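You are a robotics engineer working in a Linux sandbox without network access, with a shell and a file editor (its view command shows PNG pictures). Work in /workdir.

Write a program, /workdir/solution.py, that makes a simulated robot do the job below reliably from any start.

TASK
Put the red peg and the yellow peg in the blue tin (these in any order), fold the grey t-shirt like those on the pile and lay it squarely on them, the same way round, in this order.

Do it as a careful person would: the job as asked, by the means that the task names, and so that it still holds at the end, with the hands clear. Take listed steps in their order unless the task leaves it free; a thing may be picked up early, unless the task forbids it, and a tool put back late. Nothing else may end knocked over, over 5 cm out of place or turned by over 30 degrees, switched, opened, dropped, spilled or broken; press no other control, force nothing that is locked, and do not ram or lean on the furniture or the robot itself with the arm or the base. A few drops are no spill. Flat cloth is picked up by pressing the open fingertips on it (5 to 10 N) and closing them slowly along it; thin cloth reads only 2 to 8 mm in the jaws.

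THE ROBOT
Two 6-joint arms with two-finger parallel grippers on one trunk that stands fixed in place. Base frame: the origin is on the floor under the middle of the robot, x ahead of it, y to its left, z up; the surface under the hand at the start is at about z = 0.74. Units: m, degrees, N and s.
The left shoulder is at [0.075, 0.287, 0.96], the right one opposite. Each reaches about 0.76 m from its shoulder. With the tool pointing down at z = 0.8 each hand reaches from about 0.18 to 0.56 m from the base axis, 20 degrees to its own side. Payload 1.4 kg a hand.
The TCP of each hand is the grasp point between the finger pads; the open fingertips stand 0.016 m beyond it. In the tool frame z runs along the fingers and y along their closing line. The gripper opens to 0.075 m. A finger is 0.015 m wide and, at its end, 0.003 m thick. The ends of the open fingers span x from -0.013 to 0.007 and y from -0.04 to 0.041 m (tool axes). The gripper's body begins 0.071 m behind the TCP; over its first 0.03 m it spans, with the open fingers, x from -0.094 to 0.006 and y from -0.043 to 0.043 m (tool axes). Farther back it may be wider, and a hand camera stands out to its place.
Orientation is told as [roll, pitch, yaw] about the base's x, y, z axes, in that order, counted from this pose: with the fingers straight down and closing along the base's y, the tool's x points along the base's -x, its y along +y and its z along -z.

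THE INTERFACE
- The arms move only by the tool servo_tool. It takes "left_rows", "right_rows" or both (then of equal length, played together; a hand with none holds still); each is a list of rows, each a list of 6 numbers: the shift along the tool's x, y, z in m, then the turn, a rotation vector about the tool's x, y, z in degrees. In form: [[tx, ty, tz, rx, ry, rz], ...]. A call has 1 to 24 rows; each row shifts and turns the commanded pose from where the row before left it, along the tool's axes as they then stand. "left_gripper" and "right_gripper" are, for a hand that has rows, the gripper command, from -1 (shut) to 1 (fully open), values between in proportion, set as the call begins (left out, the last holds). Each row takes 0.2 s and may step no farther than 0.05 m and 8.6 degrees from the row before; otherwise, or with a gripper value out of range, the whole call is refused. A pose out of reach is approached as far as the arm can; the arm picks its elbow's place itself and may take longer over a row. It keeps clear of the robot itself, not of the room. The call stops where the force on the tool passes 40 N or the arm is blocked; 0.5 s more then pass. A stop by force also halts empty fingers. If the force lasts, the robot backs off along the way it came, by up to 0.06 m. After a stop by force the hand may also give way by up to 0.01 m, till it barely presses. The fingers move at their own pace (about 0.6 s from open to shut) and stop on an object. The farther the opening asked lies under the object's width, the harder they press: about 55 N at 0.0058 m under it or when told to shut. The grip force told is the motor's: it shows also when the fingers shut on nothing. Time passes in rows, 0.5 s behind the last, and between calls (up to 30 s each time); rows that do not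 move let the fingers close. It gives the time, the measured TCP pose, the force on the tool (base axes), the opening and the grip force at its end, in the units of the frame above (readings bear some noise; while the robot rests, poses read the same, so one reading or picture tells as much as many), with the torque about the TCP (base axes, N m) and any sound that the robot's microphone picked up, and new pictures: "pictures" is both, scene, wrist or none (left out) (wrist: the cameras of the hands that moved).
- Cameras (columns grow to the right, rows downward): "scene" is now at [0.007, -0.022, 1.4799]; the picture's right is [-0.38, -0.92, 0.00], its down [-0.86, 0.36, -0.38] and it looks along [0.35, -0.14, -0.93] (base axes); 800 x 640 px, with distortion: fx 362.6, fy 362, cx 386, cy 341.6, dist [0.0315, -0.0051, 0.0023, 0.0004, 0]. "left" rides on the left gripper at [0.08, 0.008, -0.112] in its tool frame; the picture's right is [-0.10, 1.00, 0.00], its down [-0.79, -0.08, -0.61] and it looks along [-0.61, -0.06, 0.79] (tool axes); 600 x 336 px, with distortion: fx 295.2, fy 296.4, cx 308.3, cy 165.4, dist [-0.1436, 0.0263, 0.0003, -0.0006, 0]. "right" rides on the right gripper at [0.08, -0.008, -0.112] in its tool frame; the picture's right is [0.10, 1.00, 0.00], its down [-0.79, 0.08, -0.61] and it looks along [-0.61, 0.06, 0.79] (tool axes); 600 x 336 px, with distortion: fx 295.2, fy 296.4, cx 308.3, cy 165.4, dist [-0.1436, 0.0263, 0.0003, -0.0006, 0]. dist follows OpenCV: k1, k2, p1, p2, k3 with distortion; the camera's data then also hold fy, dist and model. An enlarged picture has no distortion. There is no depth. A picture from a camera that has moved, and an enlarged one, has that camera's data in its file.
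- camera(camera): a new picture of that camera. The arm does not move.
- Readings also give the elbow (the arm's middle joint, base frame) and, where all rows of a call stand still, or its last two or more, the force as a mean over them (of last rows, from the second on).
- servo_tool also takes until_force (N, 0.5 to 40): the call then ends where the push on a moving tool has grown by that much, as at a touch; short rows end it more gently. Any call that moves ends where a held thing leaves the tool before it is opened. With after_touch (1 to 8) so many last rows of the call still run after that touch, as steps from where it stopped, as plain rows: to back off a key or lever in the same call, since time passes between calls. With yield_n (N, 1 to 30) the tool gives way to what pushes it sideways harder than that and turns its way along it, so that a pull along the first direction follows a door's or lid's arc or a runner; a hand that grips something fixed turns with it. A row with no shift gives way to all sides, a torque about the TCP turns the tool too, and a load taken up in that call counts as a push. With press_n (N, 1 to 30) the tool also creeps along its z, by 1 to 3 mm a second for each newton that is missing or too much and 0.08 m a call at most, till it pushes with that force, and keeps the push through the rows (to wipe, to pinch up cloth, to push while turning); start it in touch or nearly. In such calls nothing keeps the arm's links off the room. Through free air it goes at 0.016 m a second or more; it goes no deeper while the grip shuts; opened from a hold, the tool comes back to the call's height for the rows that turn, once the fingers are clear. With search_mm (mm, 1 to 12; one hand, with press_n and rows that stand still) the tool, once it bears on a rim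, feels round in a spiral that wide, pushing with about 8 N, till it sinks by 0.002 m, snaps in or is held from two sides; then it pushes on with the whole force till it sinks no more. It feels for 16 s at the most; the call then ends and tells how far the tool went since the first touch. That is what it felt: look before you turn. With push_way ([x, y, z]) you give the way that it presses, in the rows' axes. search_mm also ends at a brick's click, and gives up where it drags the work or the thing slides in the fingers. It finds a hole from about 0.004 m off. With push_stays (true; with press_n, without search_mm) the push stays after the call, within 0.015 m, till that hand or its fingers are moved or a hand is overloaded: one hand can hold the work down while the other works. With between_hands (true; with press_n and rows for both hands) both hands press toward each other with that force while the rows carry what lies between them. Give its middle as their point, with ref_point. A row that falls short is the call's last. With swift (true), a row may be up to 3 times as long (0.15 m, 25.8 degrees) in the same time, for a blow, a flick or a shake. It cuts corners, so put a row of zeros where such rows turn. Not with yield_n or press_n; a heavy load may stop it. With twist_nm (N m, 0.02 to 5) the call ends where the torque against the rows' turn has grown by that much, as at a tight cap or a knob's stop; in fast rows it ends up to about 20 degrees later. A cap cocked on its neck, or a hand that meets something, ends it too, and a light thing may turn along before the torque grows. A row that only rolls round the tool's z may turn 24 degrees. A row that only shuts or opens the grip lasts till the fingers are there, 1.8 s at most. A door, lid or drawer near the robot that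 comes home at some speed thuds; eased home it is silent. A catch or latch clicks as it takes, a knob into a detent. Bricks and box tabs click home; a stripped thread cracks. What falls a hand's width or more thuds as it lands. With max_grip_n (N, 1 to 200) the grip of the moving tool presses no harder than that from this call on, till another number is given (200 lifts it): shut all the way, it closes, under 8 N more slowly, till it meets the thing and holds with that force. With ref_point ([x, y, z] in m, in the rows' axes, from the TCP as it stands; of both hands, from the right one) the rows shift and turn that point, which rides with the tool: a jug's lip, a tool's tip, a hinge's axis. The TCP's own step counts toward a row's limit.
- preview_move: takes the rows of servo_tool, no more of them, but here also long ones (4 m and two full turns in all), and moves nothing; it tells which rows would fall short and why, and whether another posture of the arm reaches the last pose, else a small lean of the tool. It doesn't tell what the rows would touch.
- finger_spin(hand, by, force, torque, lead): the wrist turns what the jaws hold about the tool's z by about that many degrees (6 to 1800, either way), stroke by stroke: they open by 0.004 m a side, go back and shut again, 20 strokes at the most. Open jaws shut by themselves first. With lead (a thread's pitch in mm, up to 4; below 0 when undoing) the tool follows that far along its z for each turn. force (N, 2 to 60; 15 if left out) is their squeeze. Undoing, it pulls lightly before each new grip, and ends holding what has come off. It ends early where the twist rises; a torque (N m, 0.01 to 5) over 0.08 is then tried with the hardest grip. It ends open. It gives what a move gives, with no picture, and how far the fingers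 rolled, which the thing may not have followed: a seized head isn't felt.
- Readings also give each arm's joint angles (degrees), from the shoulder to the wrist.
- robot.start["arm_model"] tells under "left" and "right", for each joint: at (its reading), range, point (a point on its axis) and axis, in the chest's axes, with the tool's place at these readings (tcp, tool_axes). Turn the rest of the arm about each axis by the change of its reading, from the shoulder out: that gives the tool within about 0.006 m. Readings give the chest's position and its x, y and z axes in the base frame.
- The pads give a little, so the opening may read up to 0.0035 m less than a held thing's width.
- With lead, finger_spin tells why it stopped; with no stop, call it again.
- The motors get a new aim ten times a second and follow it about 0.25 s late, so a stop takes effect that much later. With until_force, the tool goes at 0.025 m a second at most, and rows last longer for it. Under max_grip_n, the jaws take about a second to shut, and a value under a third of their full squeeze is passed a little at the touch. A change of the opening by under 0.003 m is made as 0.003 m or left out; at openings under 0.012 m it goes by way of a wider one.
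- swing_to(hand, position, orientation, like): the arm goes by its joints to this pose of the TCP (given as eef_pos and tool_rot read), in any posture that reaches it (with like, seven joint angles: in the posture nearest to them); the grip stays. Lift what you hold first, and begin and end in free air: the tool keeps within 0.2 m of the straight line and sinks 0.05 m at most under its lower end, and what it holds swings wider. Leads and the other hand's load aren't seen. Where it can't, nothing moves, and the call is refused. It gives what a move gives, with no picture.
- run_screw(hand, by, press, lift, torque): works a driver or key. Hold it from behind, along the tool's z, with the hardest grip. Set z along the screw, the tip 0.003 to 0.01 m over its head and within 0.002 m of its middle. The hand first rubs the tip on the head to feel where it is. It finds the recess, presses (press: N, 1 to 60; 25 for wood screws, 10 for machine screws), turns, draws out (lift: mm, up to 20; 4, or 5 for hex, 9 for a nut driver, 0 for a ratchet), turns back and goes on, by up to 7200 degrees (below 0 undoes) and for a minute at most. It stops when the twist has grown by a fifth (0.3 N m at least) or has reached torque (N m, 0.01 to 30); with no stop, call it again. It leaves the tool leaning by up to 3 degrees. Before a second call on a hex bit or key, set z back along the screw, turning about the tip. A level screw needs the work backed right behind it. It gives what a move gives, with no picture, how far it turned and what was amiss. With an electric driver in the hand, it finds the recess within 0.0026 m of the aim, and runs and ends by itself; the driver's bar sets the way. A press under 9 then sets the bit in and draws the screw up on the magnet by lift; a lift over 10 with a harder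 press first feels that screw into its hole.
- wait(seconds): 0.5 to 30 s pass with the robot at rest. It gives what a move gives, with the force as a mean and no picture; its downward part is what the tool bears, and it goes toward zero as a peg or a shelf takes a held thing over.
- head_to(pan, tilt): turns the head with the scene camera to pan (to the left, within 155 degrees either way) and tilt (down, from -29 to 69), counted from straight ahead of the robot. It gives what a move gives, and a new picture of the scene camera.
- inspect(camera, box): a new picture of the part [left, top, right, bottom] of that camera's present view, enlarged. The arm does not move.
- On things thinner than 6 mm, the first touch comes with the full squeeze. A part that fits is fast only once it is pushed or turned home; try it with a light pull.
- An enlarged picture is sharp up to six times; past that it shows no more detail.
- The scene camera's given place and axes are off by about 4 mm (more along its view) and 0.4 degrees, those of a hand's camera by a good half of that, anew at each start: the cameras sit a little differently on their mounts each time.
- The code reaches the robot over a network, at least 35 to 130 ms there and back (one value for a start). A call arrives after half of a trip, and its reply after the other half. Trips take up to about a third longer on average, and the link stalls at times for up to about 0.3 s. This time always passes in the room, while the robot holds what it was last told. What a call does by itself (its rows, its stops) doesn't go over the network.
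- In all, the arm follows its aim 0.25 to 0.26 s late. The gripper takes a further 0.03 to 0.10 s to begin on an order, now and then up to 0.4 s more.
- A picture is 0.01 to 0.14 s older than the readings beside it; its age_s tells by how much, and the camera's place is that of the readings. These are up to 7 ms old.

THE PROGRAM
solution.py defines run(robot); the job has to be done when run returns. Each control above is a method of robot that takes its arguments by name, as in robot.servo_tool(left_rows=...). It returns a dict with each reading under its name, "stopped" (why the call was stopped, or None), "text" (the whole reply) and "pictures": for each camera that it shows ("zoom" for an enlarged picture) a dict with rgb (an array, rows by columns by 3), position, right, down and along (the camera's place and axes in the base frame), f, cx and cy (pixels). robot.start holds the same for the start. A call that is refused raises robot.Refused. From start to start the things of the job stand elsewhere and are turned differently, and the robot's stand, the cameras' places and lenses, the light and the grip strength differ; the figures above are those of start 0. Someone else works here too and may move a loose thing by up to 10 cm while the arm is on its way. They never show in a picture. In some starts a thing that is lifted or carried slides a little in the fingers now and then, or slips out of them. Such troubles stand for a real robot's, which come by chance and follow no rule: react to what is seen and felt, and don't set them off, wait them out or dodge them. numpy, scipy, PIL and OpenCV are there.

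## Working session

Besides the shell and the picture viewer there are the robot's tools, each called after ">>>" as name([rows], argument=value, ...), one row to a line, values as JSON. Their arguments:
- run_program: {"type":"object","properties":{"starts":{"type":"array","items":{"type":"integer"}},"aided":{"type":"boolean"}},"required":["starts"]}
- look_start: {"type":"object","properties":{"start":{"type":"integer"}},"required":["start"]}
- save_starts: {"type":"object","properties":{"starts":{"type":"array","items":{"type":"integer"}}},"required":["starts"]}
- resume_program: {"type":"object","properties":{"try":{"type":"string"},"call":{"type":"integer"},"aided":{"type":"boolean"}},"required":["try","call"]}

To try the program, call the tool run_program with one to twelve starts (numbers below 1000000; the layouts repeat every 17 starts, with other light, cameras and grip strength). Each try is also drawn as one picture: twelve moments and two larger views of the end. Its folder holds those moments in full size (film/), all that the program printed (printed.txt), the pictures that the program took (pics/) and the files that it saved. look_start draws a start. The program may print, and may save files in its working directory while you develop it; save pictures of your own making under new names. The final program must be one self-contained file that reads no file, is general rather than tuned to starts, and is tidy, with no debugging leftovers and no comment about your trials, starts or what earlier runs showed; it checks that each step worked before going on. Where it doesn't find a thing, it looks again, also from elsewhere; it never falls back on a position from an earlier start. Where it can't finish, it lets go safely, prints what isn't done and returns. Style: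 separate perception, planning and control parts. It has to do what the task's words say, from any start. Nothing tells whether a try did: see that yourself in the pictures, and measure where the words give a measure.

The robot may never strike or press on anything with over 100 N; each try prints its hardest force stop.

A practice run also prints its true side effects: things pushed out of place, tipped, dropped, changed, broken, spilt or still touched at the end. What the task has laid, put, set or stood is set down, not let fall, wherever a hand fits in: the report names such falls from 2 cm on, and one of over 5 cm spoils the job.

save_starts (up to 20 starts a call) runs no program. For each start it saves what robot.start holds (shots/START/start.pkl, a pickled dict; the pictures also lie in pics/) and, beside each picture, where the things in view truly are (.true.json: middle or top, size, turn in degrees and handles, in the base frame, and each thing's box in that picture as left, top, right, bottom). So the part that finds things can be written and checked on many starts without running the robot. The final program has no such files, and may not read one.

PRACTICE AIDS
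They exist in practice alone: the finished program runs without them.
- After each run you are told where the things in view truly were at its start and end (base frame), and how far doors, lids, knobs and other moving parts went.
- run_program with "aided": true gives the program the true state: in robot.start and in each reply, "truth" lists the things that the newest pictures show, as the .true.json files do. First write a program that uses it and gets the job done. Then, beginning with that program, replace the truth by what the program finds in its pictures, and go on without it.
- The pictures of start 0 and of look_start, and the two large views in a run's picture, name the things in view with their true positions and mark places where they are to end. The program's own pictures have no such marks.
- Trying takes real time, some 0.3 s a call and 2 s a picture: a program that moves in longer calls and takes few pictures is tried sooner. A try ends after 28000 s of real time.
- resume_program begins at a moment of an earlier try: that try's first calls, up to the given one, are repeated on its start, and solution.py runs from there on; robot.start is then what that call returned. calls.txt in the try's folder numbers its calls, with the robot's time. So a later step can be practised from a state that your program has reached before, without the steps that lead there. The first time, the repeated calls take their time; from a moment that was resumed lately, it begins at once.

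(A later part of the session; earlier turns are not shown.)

>>> run_program(starts=[0,7,12,22,2,8,17,24,39,36,4,5], aided=true)

```text
start 0: the program ran to its end; ended at 386 s after 207 calls; force stops 0; side effects: none; picture: runs/044_start0/film.png
truly, at the start (base frame, m): red peg middle [0.343, 0.074, 0.748], turned -112.0 degrees; peg tin top [0.628, 0.171, 0.744], turned -102.0 degrees; yellow peg middle [0.43, 0.079, 0.748], turned -90.0 degrees; grey t-shirt middle [0.444, -0.18, 0.742], its own corners (two of the hem, then the upper outer ends) [[0.184, -0.362, 0.742], [0.184, 0.002, 0.743], [0.571, 0.095, 0.743], [0.571, -0.455, 0.743]], the middle of its top edge [0.668, -0.18, 0.742], 100% lying open; hessian middle [0.332, 0.334, 0.759], its own corners [[0.314, 0.443, 0.743], [0.346, 0.346, 0.743], [0.417, 0.236, 0.743], [0.229, 0.319, 0.743]], 35% lying open; folded grey t-shirt middle [0.317, -0.538, 0.771], turned -91.0 degrees
truly, at the end (base frame, m): red peg middle [0.63, 0.193, 0.752], turned -8.0 degrees; peg tin top [0.628, 0.171, 0.744], turned -102.0 degrees; yellow peg middle [0.627, 0.167, 0.752], turned -12.0 degrees; grey t-shirt middle [0.309, -0.524, 0.793], its own corners (two of the hem, then the upper outer ends) [[0.435, -0.488, 0.791], [0.434, -0.567, 0.792], [0.301, -0.626, 0.79], [0.293, -0.44, 0.79]], the middle of its top edge [0.419, -0.518, 0.788], 30% lying open; hessian middle [0.332, 0.334, 0.759], its own corners [[0.314, 0.443, 0.743], [0.346, 0.346, 0.743], [0.417, 0.236, 0.743], [0.229, 0.319, 0.743]], 35% lying open; folded grey t-shirt middle [0.317, -0.538, 0.771], turned -91.0 degrees; folded grey t-shirt middle [0.326, -0.547, 0.75], turned -93.0 degrees; short fence middle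 [0.53, 0.37, 0.758], turned -90.0 degrees; long fence middle [0.495, 0.635, 0.759], turned -90.0 degrees; short fence middle [0.58, 0.37, 0.758], turned -90.0 degrees; long fence middle [0.545, 0.635, 0.758], turned -90.0 degrees

start 7: the program ran to its end; ended at 371 s after 200 calls; force stops 0; side effects: none; picture: runs/044_start7/film.png
truly, at the start (base frame, m): red peg middle [0.335, 0.014, 0.748], turned -121.0 degrees; peg tin top [0.688, 0.079, 0.744], turned -115.0 degrees; yellow peg middle [0.402, 0.022, 0.748], turned -86.0 degrees; grey t-shirt middle [0.444, -0.23, 0.742], its own corners (two of the hem, then the upper outer ends) [[0.184, -0.412, 0.742], [0.184, -0.048, 0.743], [0.571, 0.045, 0.743], [0.571, -0.505, 0.743]], the middle of its top edge [0.668, -0.23, 0.742], 100% lying open; long fence middle [0.495, 0.585, 0.759], turned -90.0 degrees; hessian middle [0.332, 0.284, 0.759], its own corners [[0.314, 0.393, 0.743], [0.346, 0.296, 0.743], [0.417, 0.186, 0.743], [0.229, 0.269, 0.743]], 35% lying open; long fence middle [0.545, 0.585, 0.758], turned -90.0 degrees; short fence middle [0.53, 0.32, 0.758], turned -90.0 degrees; short fence middle [0.58, 0.32, 0.758], turned -90.0 degrees; casting frame leaflet middle [0.734, 0.505, 0.873], turned -90.0 degrees; folded grey t-shirt middle [0.359, -0.607, 0.771], turned -99.0 degrees; folded grey t-shirt middle [0.367, -0.623, 0.75], turned -101.0 degrees
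truly, at the end (base frame, m): red peg middle [0.689, 0.098, 0.752], turned -29.0 degrees; peg tin top [0.688, 0.079, 0.744], turned -115.0 degrees; yellow peg middle [0.678, 0.07, 0.752], turned -28.0 degrees; grey t-shirt middle [0.355, -0.588, 0.794], its own corners (two of the hem, then the upper outer ends) [[0.467, -0.598, 0.791], [0.465, -0.654, 0.799], [0.365, -0.579, 0.787], [0.411, -0.511, 0.795]], the middle of its top edge [0.454, -0.619, 0.787], 27% lying open; hessian middle [0.333, 0.284, 0.759], its own corners [[0.315, 0.394, 0.743], [0.346, 0.296, 0.743], [0.417, 0.186, 0.743], [0.229, 0.269, 0.743]], 35% lying open; folded grey t-shirt middle [0.359, -0.607, 0.771], turned -99.0 degrees; folded grey t-shirt middle [0.367, -0.623, 0.75], turned -101.0 degrees; long fence middle [0.495, 0.585, 0.759], turned -90.0 degrees; short fence middle [0.53, 0.32, 0.758], turned -90.0 degrees; long fence middle [0.545, 0.585, 0.758], turned -90.0 degrees; short fence middle [0.58, 0.32, 0.758], turned -90.0 degrees

start 12: the program ran to its end; ended at 378 s after 221 calls; force stops 0; side effects: none; picture: runs/044_start12/film.png
truly, at the start (base frame, m): red peg middle [0.316, 0.176, 0.748], turned -164.0 degrees; peg tin top [0.668, 0.206, 0.744], turned -114.0 degrees; yellow peg middle [0.539, 0.223, 0.748], turned -51.0 degrees; grey t-shirt middle [0.444, -0.13, 0.742], its own corners (two of the hem, then the upper outer ends) [[0.184, -0.312, 0.742], [0.184, 0.052, 0.743], [0.571, 0.145, 0.743], [0.571, -0.405, 0.743]], the middle of its top edge [0.668, -0.13, 0.742], 100% lying open; hessian middle [0.332, 0.384, 0.759], its own corners [[0.314, 0.493, 0.743], [0.346, 0.396, 0.743], [0.417, 0.286, 0.743], [0.229,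 0.369, 0.743]], 35% lying open; long fence middle [0.495, 0.685, 0.759], turned -90.0 degrees; long fence middle [0.545, 0.685, 0.758], turned -90.0 degrees; short fence middle [0.53, 0.42, 0.758], turned -90.0 degrees; short fence middle [0.58, 0.42, 0.758], turned -90.0 degrees
truly, at the end (base frame, m): red peg middle [0.676, 0.226, 0.752], turned 137.0 degrees; peg tin top [0.668, 0.206, 0.744], turned -114.0 degrees; yellow peg middle [0.668, 0.188, 0.752], turned -8.0 degrees; grey t-shirt middle [0.331, -0.521, 0.795], its own corners (two of the hem, then the upper outer ends) [[0.451, -0.455, 0.791], [0.455, -0.537, 0.792], [0.351, -0.567, 0.795], [0.284, -0.426, 0.794]], the middle of its top edge [0.442, -0.521, 0.787], 29% lying open; hessian middle [0.332, 0.384, 0.759], its own corners [[0.314, 0.493, 0.743], [0.346, 0.396, 0.743], [0.417, 0.286, 0.743], [0.229, 0.369, 0.743]], 35% lying open; folded grey t-shirt middle [0.341, -0.513, 0.771], turned -79.0 degrees; folded grey t-shirt middle [0.355, -0.512, 0.75], turned -82.0 degrees; short fence middle [0.53, 0.42, 0.758], turned -90.0 degrees; short fence middle [0.58, 0.42, 0.758], turned -90.0 degrees; long fence middle [0.495, 0.685, 0.759], turned -90.0 degrees
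While trying to put the yellow peg in the tin: the fingers missed it.

start 22: the program ran to its end; ended at 340 s after 192 calls; force stops 0; side effects: none; picture: runs/044_start22/film.png
truly, at the start (base frame, m): red peg middle [0.237, 0.036, 0.748], turned -25.0 degrees; peg tin top [0.586, 0.18, 0.744], turned -97.0 degrees; yellow peg middle [0.376, 0.063, 0.748], turned -90.0 degrees; grey t-shirt middle [0.444, -0.18, 0.742], its own corners (two of the hem, then the upper outer ends) [[0.184, -0.362, 0.742], [0.184, 0.002, 0.743], [0.571, 0.095, 0.743], [0.571, -0.455, 0.743]], the middle of its top edge [0.668, -0.18, 0.742], 100% lying open; hessian middle [0.332, 0.334, 0.759], its own corners [[0.314, 0.443, 0.743], [0.346, 0.346, 0.743], [0.417, 0.236, 0.743], [0.229, 0.319, 0.743]], 35% lying open; blue tin middle [0.586, 0.18, 0.757], turned -97.0 degrees; short fence middle [0.53, 0.37, 0.758], turned -90.0 degrees; short fence middle [0.58, 0.37, 0.758], turned -90.0 degrees; folded grey t-shirt middle [0.39, -0.578, 0.771], turned -89.0 degrees; folded grey t-shirt middle [0.4, -0.586, 0.75], turned -92.0 degrees
truly, at the end (base frame, m): red peg middle [0.586, 0.188, 0.752], turned -20.0 degrees; peg tin top [0.579, 0.179, 0.744], turned -95.0 degrees; yellow peg middle [0.576, 0.159, 0.752], turned -10.0 degrees; grey t-shirt middle [0.388, -0.565, 0.794], its own corners (two of the hem, then the upper outer ends) [[0.512, -0.558, 0.791], [0.514, -0.612, 0.792], [0.339, -0.549, 0.81], [0.361, -0.551, 0.794]], the middle of its top edge [0.504, -0.579, 0.791], 27% lying open; hessian middle [0.332, 0.334, 0.759], its own corners [[0.314, 0.443, 0.743], [0.346, 0.346, 0.743], [0.417, 0.236, 0.743], [0.229, 0.319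, 0.743]], 35% lying open; folded grey t-shirt middle [0.39, -0.578, 0.771], turned -89.0 degrees; short fence middle [0.53, 0.37, 0.758], turned -90.0 degrees; folded grey t-shirt middle [0.4, -0.586, 0.75], turned -92.0 degrees; short fence middle [0.58, 0.37, 0.758], turned -90.0 degrees; long fence middle [0.495, 0.635, 0.759], turned -90.0 degrees

start 2: the program ran to its end; ended at 372 s after 213 calls; force stops 0; side effects: none; picture: runs/044_start2/film.png
truly, at the start (base frame, m): red peg middle [0.373, 0.106, 0.748], turned -114.0 degrees; peg tin top [0.744, 0.129, 0.744], turned -102.0 degrees; yellow peg middle [0.466, 0.129, 0.748], turned -73.0 degrees; grey t-shirt middle [0.494, -0.13, 0.742], its own corners (two of the hem, then the upper outer ends) [[0.234, -0.312, 0.742], [0.234, 0.052, 0.743], [0.621, 0.145, 0.743], [0.621, -0.405, 0.743]], the middle of its top edge [0.718, -0.13, 0.742], 100% lying open; hessian middle [0.382, 0.384, 0.759], its own corners [[0.364, 0.493, 0.743], [0.396, 0.396, 0.743], [0.467, 0.286, 0.743], [0.279, 0.369, 0.743]], 35% lying open; folded grey t-shirt middle [0.404, -0.501, 0.771], turned -93.0 degrees
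truly, at the end (base frame, m): red peg middle [0.763, 0.148, 0.752], turned -20.0 degrees; peg tin top [0.746, 0.128, 0.744], turned -103.0 degrees; yellow peg middle [0.751, 0.119, 0.752], turned -11.0 degrees; grey t-shirt middle [0.4, -0.493, 0.792], its own corners (two of the hem, then the upper outer ends) [[0.514, -0.51, 0.791], [0.516, -0.552, 0.795], [0.395, -0.47, 0.8], [0.404, -0.495, 0.789]], the middle of its top edge [0.501, -0.514, 0.791], 29% lying open; hessian middle [0.382, 0.384, 0.759], its own corners [[0.364, 0.493, 0.743], [0.396, 0.396, 0.743], [0.467, 0.286, 0.743], [0.279, 0.369, 0.743]], 35% lying open; folded grey t-shirt middle [0.404, -0.501, 0.771], turned -93.0 degrees; folded grey t-shirt middle [0.413, -0.512, 0.75], turned -96.0 degrees; short fence middle [0.58, 0.42, 0.758], turned -90.0 degrees

start 8: the program ran to its end; ended at 389 s after 221 calls; force stops 0; side effects: red peg was let fall 4 cm into its place; yellow peg was let fall 3 cm into its place; picture: runs/044_start8/film.png
truly, at the start (base frame, m): red peg middle [0.429, 0.123, 0.748], turned -99.0 degrees; peg tin top [0.797, 0.155, 0.744], turned -57.0 degrees; yellow peg middle [0.501, 0.135, 0.748], turned -89.0 degrees; grey t-shirt middle [0.544, -0.13, 0.742], its own corners (two of the hem, then the upper outer ends) [[0.284, -0.312, 0.742], [0.284, 0.052, 0.743], [0.671, 0.145, 0.743], [0.671, -0.405, 0.743]], the middle of its top edge [0.768, -0.13, 0.742], 100% lying open; hessian middle [0.432, 0.384, 0.759], its own corners [[0.414, 0.493, 0.743], [0.446, 0.396, 0.743], [0.517, 0.286, 0.743], [0.329, 0.369, 0.743]], 35% lying open
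truly, at the end (base frame, m): red peg middle [0.783, 0.157, 0.752], turned -18.0 degrees; peg tin top [0.797, 0.155, 0.744], turned -57.0 degrees; yellow peg middle [0.785, 0.135, 0.752], turned -18.0 degrees; grey t-shirt middle [0.41, -0.472, 0.793], its own corners (two of the hem, then the upper outer ends) [[0.53, -0.473, 0.79], [0.521, -0.555, 0.792], [0.424, -0.473, 0.787], [0.399, -0.366, 0.786]], the middle of its top edge [0.515, -0.485, 0.793], 28% lying open; hessian middle [0.432, 0.384, 0.759], its own corners [[0.414, 0.493, 0.743], [0.446, 0.396, 0.743], [0.517, 0.286, 0.743], [0.329, 0.369, 0.743]], 35% lying open; folded grey t-shirt middle [0.411, -0.484, 0.771], turned -96.0 degrees; folded grey t-shirt middle [0.419, -0.498, 0.75], turned -98.0 degrees

start 17: the program ran to its end; ended at 389 s after 218 calls; force stops 0; side effects: none; picture: runs/044_start17/film.png
truly, at the start (base frame, m): red peg middle [0.343, 0.074, 0.748], turned -112.0 degrees; peg tin top [0.628, 0.171, 0.744], turned -102.0 degrees; yellow peg middle [0.43, 0.079, 0.748], turned -90.0 degrees; grey t-shirt middle [0.444, -0.18, 0.742], its own corners (two of the hem, then the upper outer ends) [[0.184, -0.362, 0.742], [0.184, 0.002, 0.743], [0.571, 0.095, 0.743], [0.571, -0.455, 0.743]], the middle of its top edge [0.668, -0.18, 0.742], 100% lying open; hessian middle [0.332, 0.334, 0.759], its own corners [[0.314, 0.443, 0.743], [0.346, 0.346, 0.743], [0.417, 0.236, 0.743], [0.229, 0.319, 0.743]], 35% lying open; blue tin middle [0.628, 0.171, 0.757], turned -102.0 degrees; short fence middle [0.53, 0.37, 0.758], turned -90.0 degrees; short fence middle [0.58, 0.37, 0.758], turned -90.0 degrees; folded grey t-shirt middle [0.317, -0.538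, 0.771], turned -91.0 degrees
truly, at the end (base frame, m): red peg middle [0.633, 0.196, 0.752], turned -8.0 degrees; peg tin top [0.629, 0.17, 0.744], turned -102.0 degrees; yellow peg middle [0.627, 0.165, 0.752], turned -8.0 degrees; grey t-shirt middle [0.317, -0.538, 0.794], its own corners (two of the hem, then the upper outer ends) [[0.451, -0.519, 0.786], [0.436, -0.595, 0.792], [0.26, -0.556, 0.794], [0.297, -0.493, 0.791]], the middle of its top edge [0.431, -0.546, 0.788], 27% lying open; hessian middle [0.332, 0.334, 0.759], its own corners [[0.314, 0.443, 0.743], [0.346, 0.346, 0.743], [0.417, 0.236, 0.743], [0.229, 0.319, 0.743]], 35% lying open; folded grey t-shirt middle [0.317, -0.538, 0.771], turned -91.0 degrees; folded grey t-shirt middle [0.326, -0.547, 0.75], turned -93.0 degrees; short fence middle [0.53, 0.37, 0.758], turned -90.0 degrees; long fence middle [0.495, 0.635, 0.759], turned -90.0 degrees; short fence middle [0.58, 0.37, 0.758], turned -90.0 degrees; long fence middle [0.545, 0.635, 0.758], turned -90.0 degrees

start 24: the program ran to its end; ended at 378 s after 211 calls; force stops 0; side effects: none; picture: runs/044_start24/film.png
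truly, at the start (base frame, m): red peg middle [0.335, 0.014, 0.748], turned -121.0 degrees; peg tin top [0.688, 0.079, 0.744], turned -115.0 degrees; yellow peg middle [0.402, 0.022, 0.748], turned -86.0 degrees; grey t-shirt middle [0.444, -0.23, 0.742], its own corners (two of the hem, then the upper outer ends) [[0.184, -0.412, 0.742], [0.184, -0.048, 0.743], [0.571, 0.045, 0.743], [0.571, -0.505, 0.743]], the middle of its top edge [0.668, -0.23, 0.742], 100% lying open; long fence middle [0.495, 0.585, 0.759], turned -90.0 degrees; hessian middle [0.332, 0.284, 0.759], its own corners [[0.314, 0.393, 0.743], [0.346, 0.296, 0.743], [0.417, 0.186, 0.743], [0.229, 0.269, 0.743]], 35% lying open; long fence middle [0.545, 0.585, 0.758], turned -90.0 degrees; short fence middle [0.53, 0.32, 0.758], turned -90.0 degrees; short fence middle [0.58, 0.32, 0.758], turned -90.0 degrees; casting frame leaflet middle [0.734, 0.505, 0.873], turned -90.0 degrees
truly, at the end (base frame, m): red peg middle [0.698, 0.096, 0.752], turned -11.0 degrees; peg tin top [0.688, 0.079, 0.744], turned -115.0 degrees; yellow peg middle [0.685, 0.065, 0.752], turned -30.0 degrees; grey t-shirt middle [0.352, -0.596, 0.793], its own corners (two of the hem, then the upper outer ends) [[0.476, -0.613, 0.791], [0.461, -0.679, 0.793], [0.361, -0.549, 0.801], [0.351, -0.562, 0.794]], the middle of its top edge [0.456, -0.623, 0.788], 29% lying open; hessian middle [0.333, 0.284, 0.759], its own corners [[0.315, 0.394, 0.743], [0.346, 0.296, 0.743], [0.417, 0.186, 0.743], [0.229, 0.267, 0.743]], 35% lying open; folded grey t-shirt middle [0.359, -0.607, 0.771], turned -99.0 degrees; folded grey t-shirt middle [0.367, -0.623, 0.75], turned -101.0 degrees; long fence middle [0.495, 0.585,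 0.759], turned -90.0 degrees; short fence middle [0.53, 0.32, 0.758], turned -90.0 degrees; long fence middle [0.545, 0.585, 0.758], turned -90.0 degrees; short fence middle [0.58, 0.32, 0.758], turned -90.0 degrees

start 39: the program ran to its end; ended at 380 s after 207 calls; force stops 0; side effects: none; picture: runs/044_start39/film.png
truly, at the start (base frame, m): red peg middle [0.237, 0.036, 0.748], turned -25.0 degrees; peg tin top [0.586, 0.18, 0.744], turned -97.0 degrees; yellow peg middle [0.376, 0.063, 0.748], turned -90.0 degrees; grey t-shirt middle [0.444, -0.18, 0.742], its own corners (two of the hem, then the upper outer ends) [[0.184, -0.362, 0.742], [0.184, 0.002, 0.743], [0.571, 0.095, 0.743], [0.571, -0.455, 0.743]], the middle of its top edge [0.668, -0.18, 0.742], 100% lying open; hessian middle [0.332, 0.334, 0.759], its own corners [[0.314, 0.443, 0.743], [0.346, 0.346, 0.743], [0.417, 0.236, 0.743], [0.229, 0.319, 0.743]], 35% lying open; blue tin middle [0.586, 0.18, 0.757], turned -97.0 degrees; short fence middle [0.53, 0.37, 0.758], turned -90.0 degrees; short fence middle [0.58, 0.37, 0.758], turned -90.0 degrees
truly, at the end (base frame, m): red peg middle [0.583, 0.194, 0.752], turned -2.0 degrees; peg tin top [0.586, 0.18, 0.744], turned -97.0 degrees; yellow peg middle [0.59, 0.166, 0.752], turned -8.0 degrees; grey t-shirt middle [0.398, -0.582, 0.793], its own corners (two of the hem, then the upper outer ends) [[0.511, -0.606, 0.791], [0.507, -0.648, 0.792], [0.406, -0.552, 0.79], [0.42, -0.484, 0.794]], the middle of its top edge [0.498, -0.606, 0.792], 27% lying open; hessian middle [0.332, 0.334, 0.759], its own corners [[0.314, 0.443, 0.743], [0.346, 0.346, 0.743], [0.417, 0.236, 0.743], [0.229, 0.319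, 0.743]], 35% lying open; short fence middle [0.53, 0.37, 0.758], turned -90.0 degrees; folded grey t-shirt middle [0.39, -0.578, 0.771], turned -89.0 degrees; folded grey t-shirt middle [0.4, -0.586, 0.75], turned -92.0 degrees; short fence middle [0.58, 0.37, 0.758], turned -90.0 degrees; long fence middle [0.495, 0.635, 0.759], turned -90.0 degrees; long fence middle [0.545, 0.635, 0.758], turned -90.0 degrees

start 36: the program ran to its end; ended at 373 s after 212 calls; force stops 0; side effects: none; picture: runs/044_start36/film.png
truly, at the start (base frame, m): red peg middle [0.373, 0.106, 0.748], turned -114.0 degrees; peg tin top [0.744, 0.129, 0.744], turned -102.0 degrees; yellow peg middle [0.466, 0.129, 0.748], turned -73.0 degrees; grey t-shirt middle [0.494, -0.13, 0.742], its own corners (two of the hem, then the upper outer ends) [[0.234, -0.312, 0.742], [0.234, 0.052, 0.743], [0.621, 0.145, 0.743], [0.621, -0.405, 0.743]], the middle of its top edge [0.718, -0.13, 0.742], 100% lying open; hessian middle [0.382, 0.384, 0.759], its own corners [[0.364, 0.493, 0.743], [0.396, 0.396, 0.743], [0.467, 0.286, 0.743], [0.279, 0.369, 0.743]], 35% lying open; short fence middle [0.58, 0.42, 0.758], turned -90.0 degrees; folded grey t-shirt middle [0.404, -0.501, 0.771], turned -93.0 degrees; folded grey t-shirt middle [0.413, -0.512, 0.75], turned -96.0 degrees; long fence middle [0.545, 0.685, 0.759], turned -90.0 degrees
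truly, at the end (base frame, m): red peg middle [0.761, 0.149, 0.752], turned -18.0 degrees; peg tin top [0.744, 0.129, 0.744], turned -102.0 degrees; yellow peg middle [0.746, 0.125, 0.752], turned -14.0 degrees; grey t-shirt middle [0.411, -0.497, 0.793], its own corners (two of the hem, then the upper outer ends) [[0.528, -0.517, 0.788], [0.526, -0.56, 0.791], [0.404, -0.476, 0.786], [0.431, -0.494, 0.786]], the middle of its top edge [0.509, -0.517, 0.793], 28% lying open; hessian middle [0.382, 0.384, 0.759], its own corners [[0.364, 0.493, 0.743], [0.396, 0.396, 0.743], [0.467, 0.286, 0.743], [0.279, 0.369, 0.743]], 35% lying open; folded grey t-shirt middle [0.404, -0.501, 0.771], turned -93.0 degrees; folded grey t-shirt middle [0.413, -0.512, 0.75], turned -96.0 degrees; short fence middle [0.58, 0.42, 0.758], turned -90.0 degrees

start 4: the program ran to its end; ended at 387 s after 213 calls; force stops 0; side effects: none; picture: runs/044_start4/film.png
truly, at the start (base frame, m): red peg middle [0.332, 0.068, 0.748], turned -30.0 degrees; peg tin top [0.622, 0.171, 0.744], turned -95.0 degrees; yellow peg middle [0.44, 0.09, 0.748], turned -89.0 degrees; grey t-shirt middle [0.444, -0.18, 0.742], its own corners (two of the hem, then the upper outer ends) [[0.184, -0.362, 0.742], [0.184, 0.002, 0.743], [0.571, 0.095, 0.743], [0.571, -0.455, 0.743]], the middle of its top edge [0.668, -0.18, 0.742], 100% lying open; hessian middle [0.332, 0.334, 0.759], its own corners [[0.314, 0.443, 0.743], [0.346, 0.346, 0.743], [0.417, 0.236, 0.743], [0.229, 0.319, 0.743]], 35% lying open; blue tin middle [0.622, 0.171, 0.757], turned -95.0 degrees; short fence middle [0.53, 0.37, 0.758], turned -90.0 degrees; short fence middle [0.58, 0.37, 0.758],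 turned -90.0 degrees
truly, at the end (base frame, m): red peg middle [0.626, 0.183, 0.752], turned -7.0 degrees; peg tin top [0.622, 0.17, 0.744], turned -95.0 degrees; yellow peg middle [0.627, 0.154, 0.752], turned -4.0 degrees; grey t-shirt middle [0.374, -0.566, 0.793], its own corners (two of the hem, then the upper outer ends) [[0.5, -0.526, 0.792], [0.498, -0.607, 0.792], [0.365, -0.572, 0.788], [0.347, -0.448, 0.762]], the middle of its top edge [0.482, -0.571, 0.788], 30% lying open; hessian middle [0.332, 0.334, 0.759], its own corners [[0.314, 0.443, 0.743], [0.346, 0.346, 0.743], [0.417, 0.236, 0.743], [0.229, 0.319, 0.743]], 35% lying open; folded grey t-shirt middle [0.384, -0.571, 0.771], turned -89.0 degrees; short fence middle [0.53, 0.37, 0.758], turned -90.0 degrees; folded grey t-shirt middle [0.393, -0.578, 0.75], turned -92.0 degrees; long fence middle [0.495, 0.635, 0.759], turned -90.0 degrees; short fence middle [0.58, 0.37, 0.758], turned -90.0 degrees

start 5: the program ran to its end; ended at 359 s after 199 calls; force stops 0; side effects: none; picture: runs/044_start5/film.png
truly, at the start (base frame, m): red peg middle [0.237, 0.036, 0.748], turned -25.0 degrees; peg tin top [0.586, 0.18, 0.744], turned -97.0 degrees; yellow peg middle [0.376, 0.063, 0.748], turned -90.0 degrees; grey t-shirt middle [0.444, -0.18, 0.742], its own corners (two of the hem, then the upper outer ends) [[0.184, -0.362, 0.742], [0.184, 0.002, 0.743], [0.571, 0.095, 0.743], [0.571, -0.455, 0.743]], the middle of its top edge [0.668, -0.18, 0.742], 100% lying open; hessian middle [0.332, 0.334, 0.759], its own corners [[0.314, 0.443, 0.743], [0.346, 0.346, 0.743], [0.417, 0.236, 0.743], [0.229, 0.319, 0.743]], 35% lying open; blue tin middle [0.586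, 0.18, 0.757], turned -97.0 degrees; short fence middle [0.53, 0.37, 0.758], turned -90.0 degrees; short fence middle [0.58, 0.37, 0.758], turned -90.0 degrees; folded grey t-shirt middle [0.39, -0.578, 0.771], turned -89.0 degrees
truly, at the end (base frame, m): red peg middle [0.592, 0.192, 0.752], turned -10.0 degrees; peg tin top [0.578, 0.183, 0.744], turned -96.0 degrees; yellow peg middle [0.581, 0.165, 0.752], turned -6.0 degrees; grey t-shirt middle [0.391, -0.577, 0.793], its own corners (two of the hem, then the upper outer ends) [[0.501, -0.591, 0.791], [0.504, -0.634, 0.793], [0.411, -0.534, 0.802], [0.428, -0.478, 0.787]], the middle of its top edge [0.495, -0.606, 0.789], 27% lying open; hessian middle [0.332, 0.334, 0.759], its own corners [[0.314, 0.443, 0.743], [0.346, 0.346, 0.743], [0.417, 0.236, 0.743], [0.229, 0.319, 0.743]], 35% lying open; short fence middle [0.53, 0.37, 0.758], turned -90.0 degrees; folded grey t-shirt middle [0.39, -0.578, 0.771], turned -89.0 degrees; folded grey t-shirt middle [0.4, -0.586, 0.75], turned -92.0 degrees; long fence middle [0.495, 0.635, 0.759], turned -90.0 degrees; short fence middle [0.58, 0.37, 0.758], turned -90.0 degrees; long fence middle [0.545, 0.635, 0.758], turned -90.0 degrees
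```

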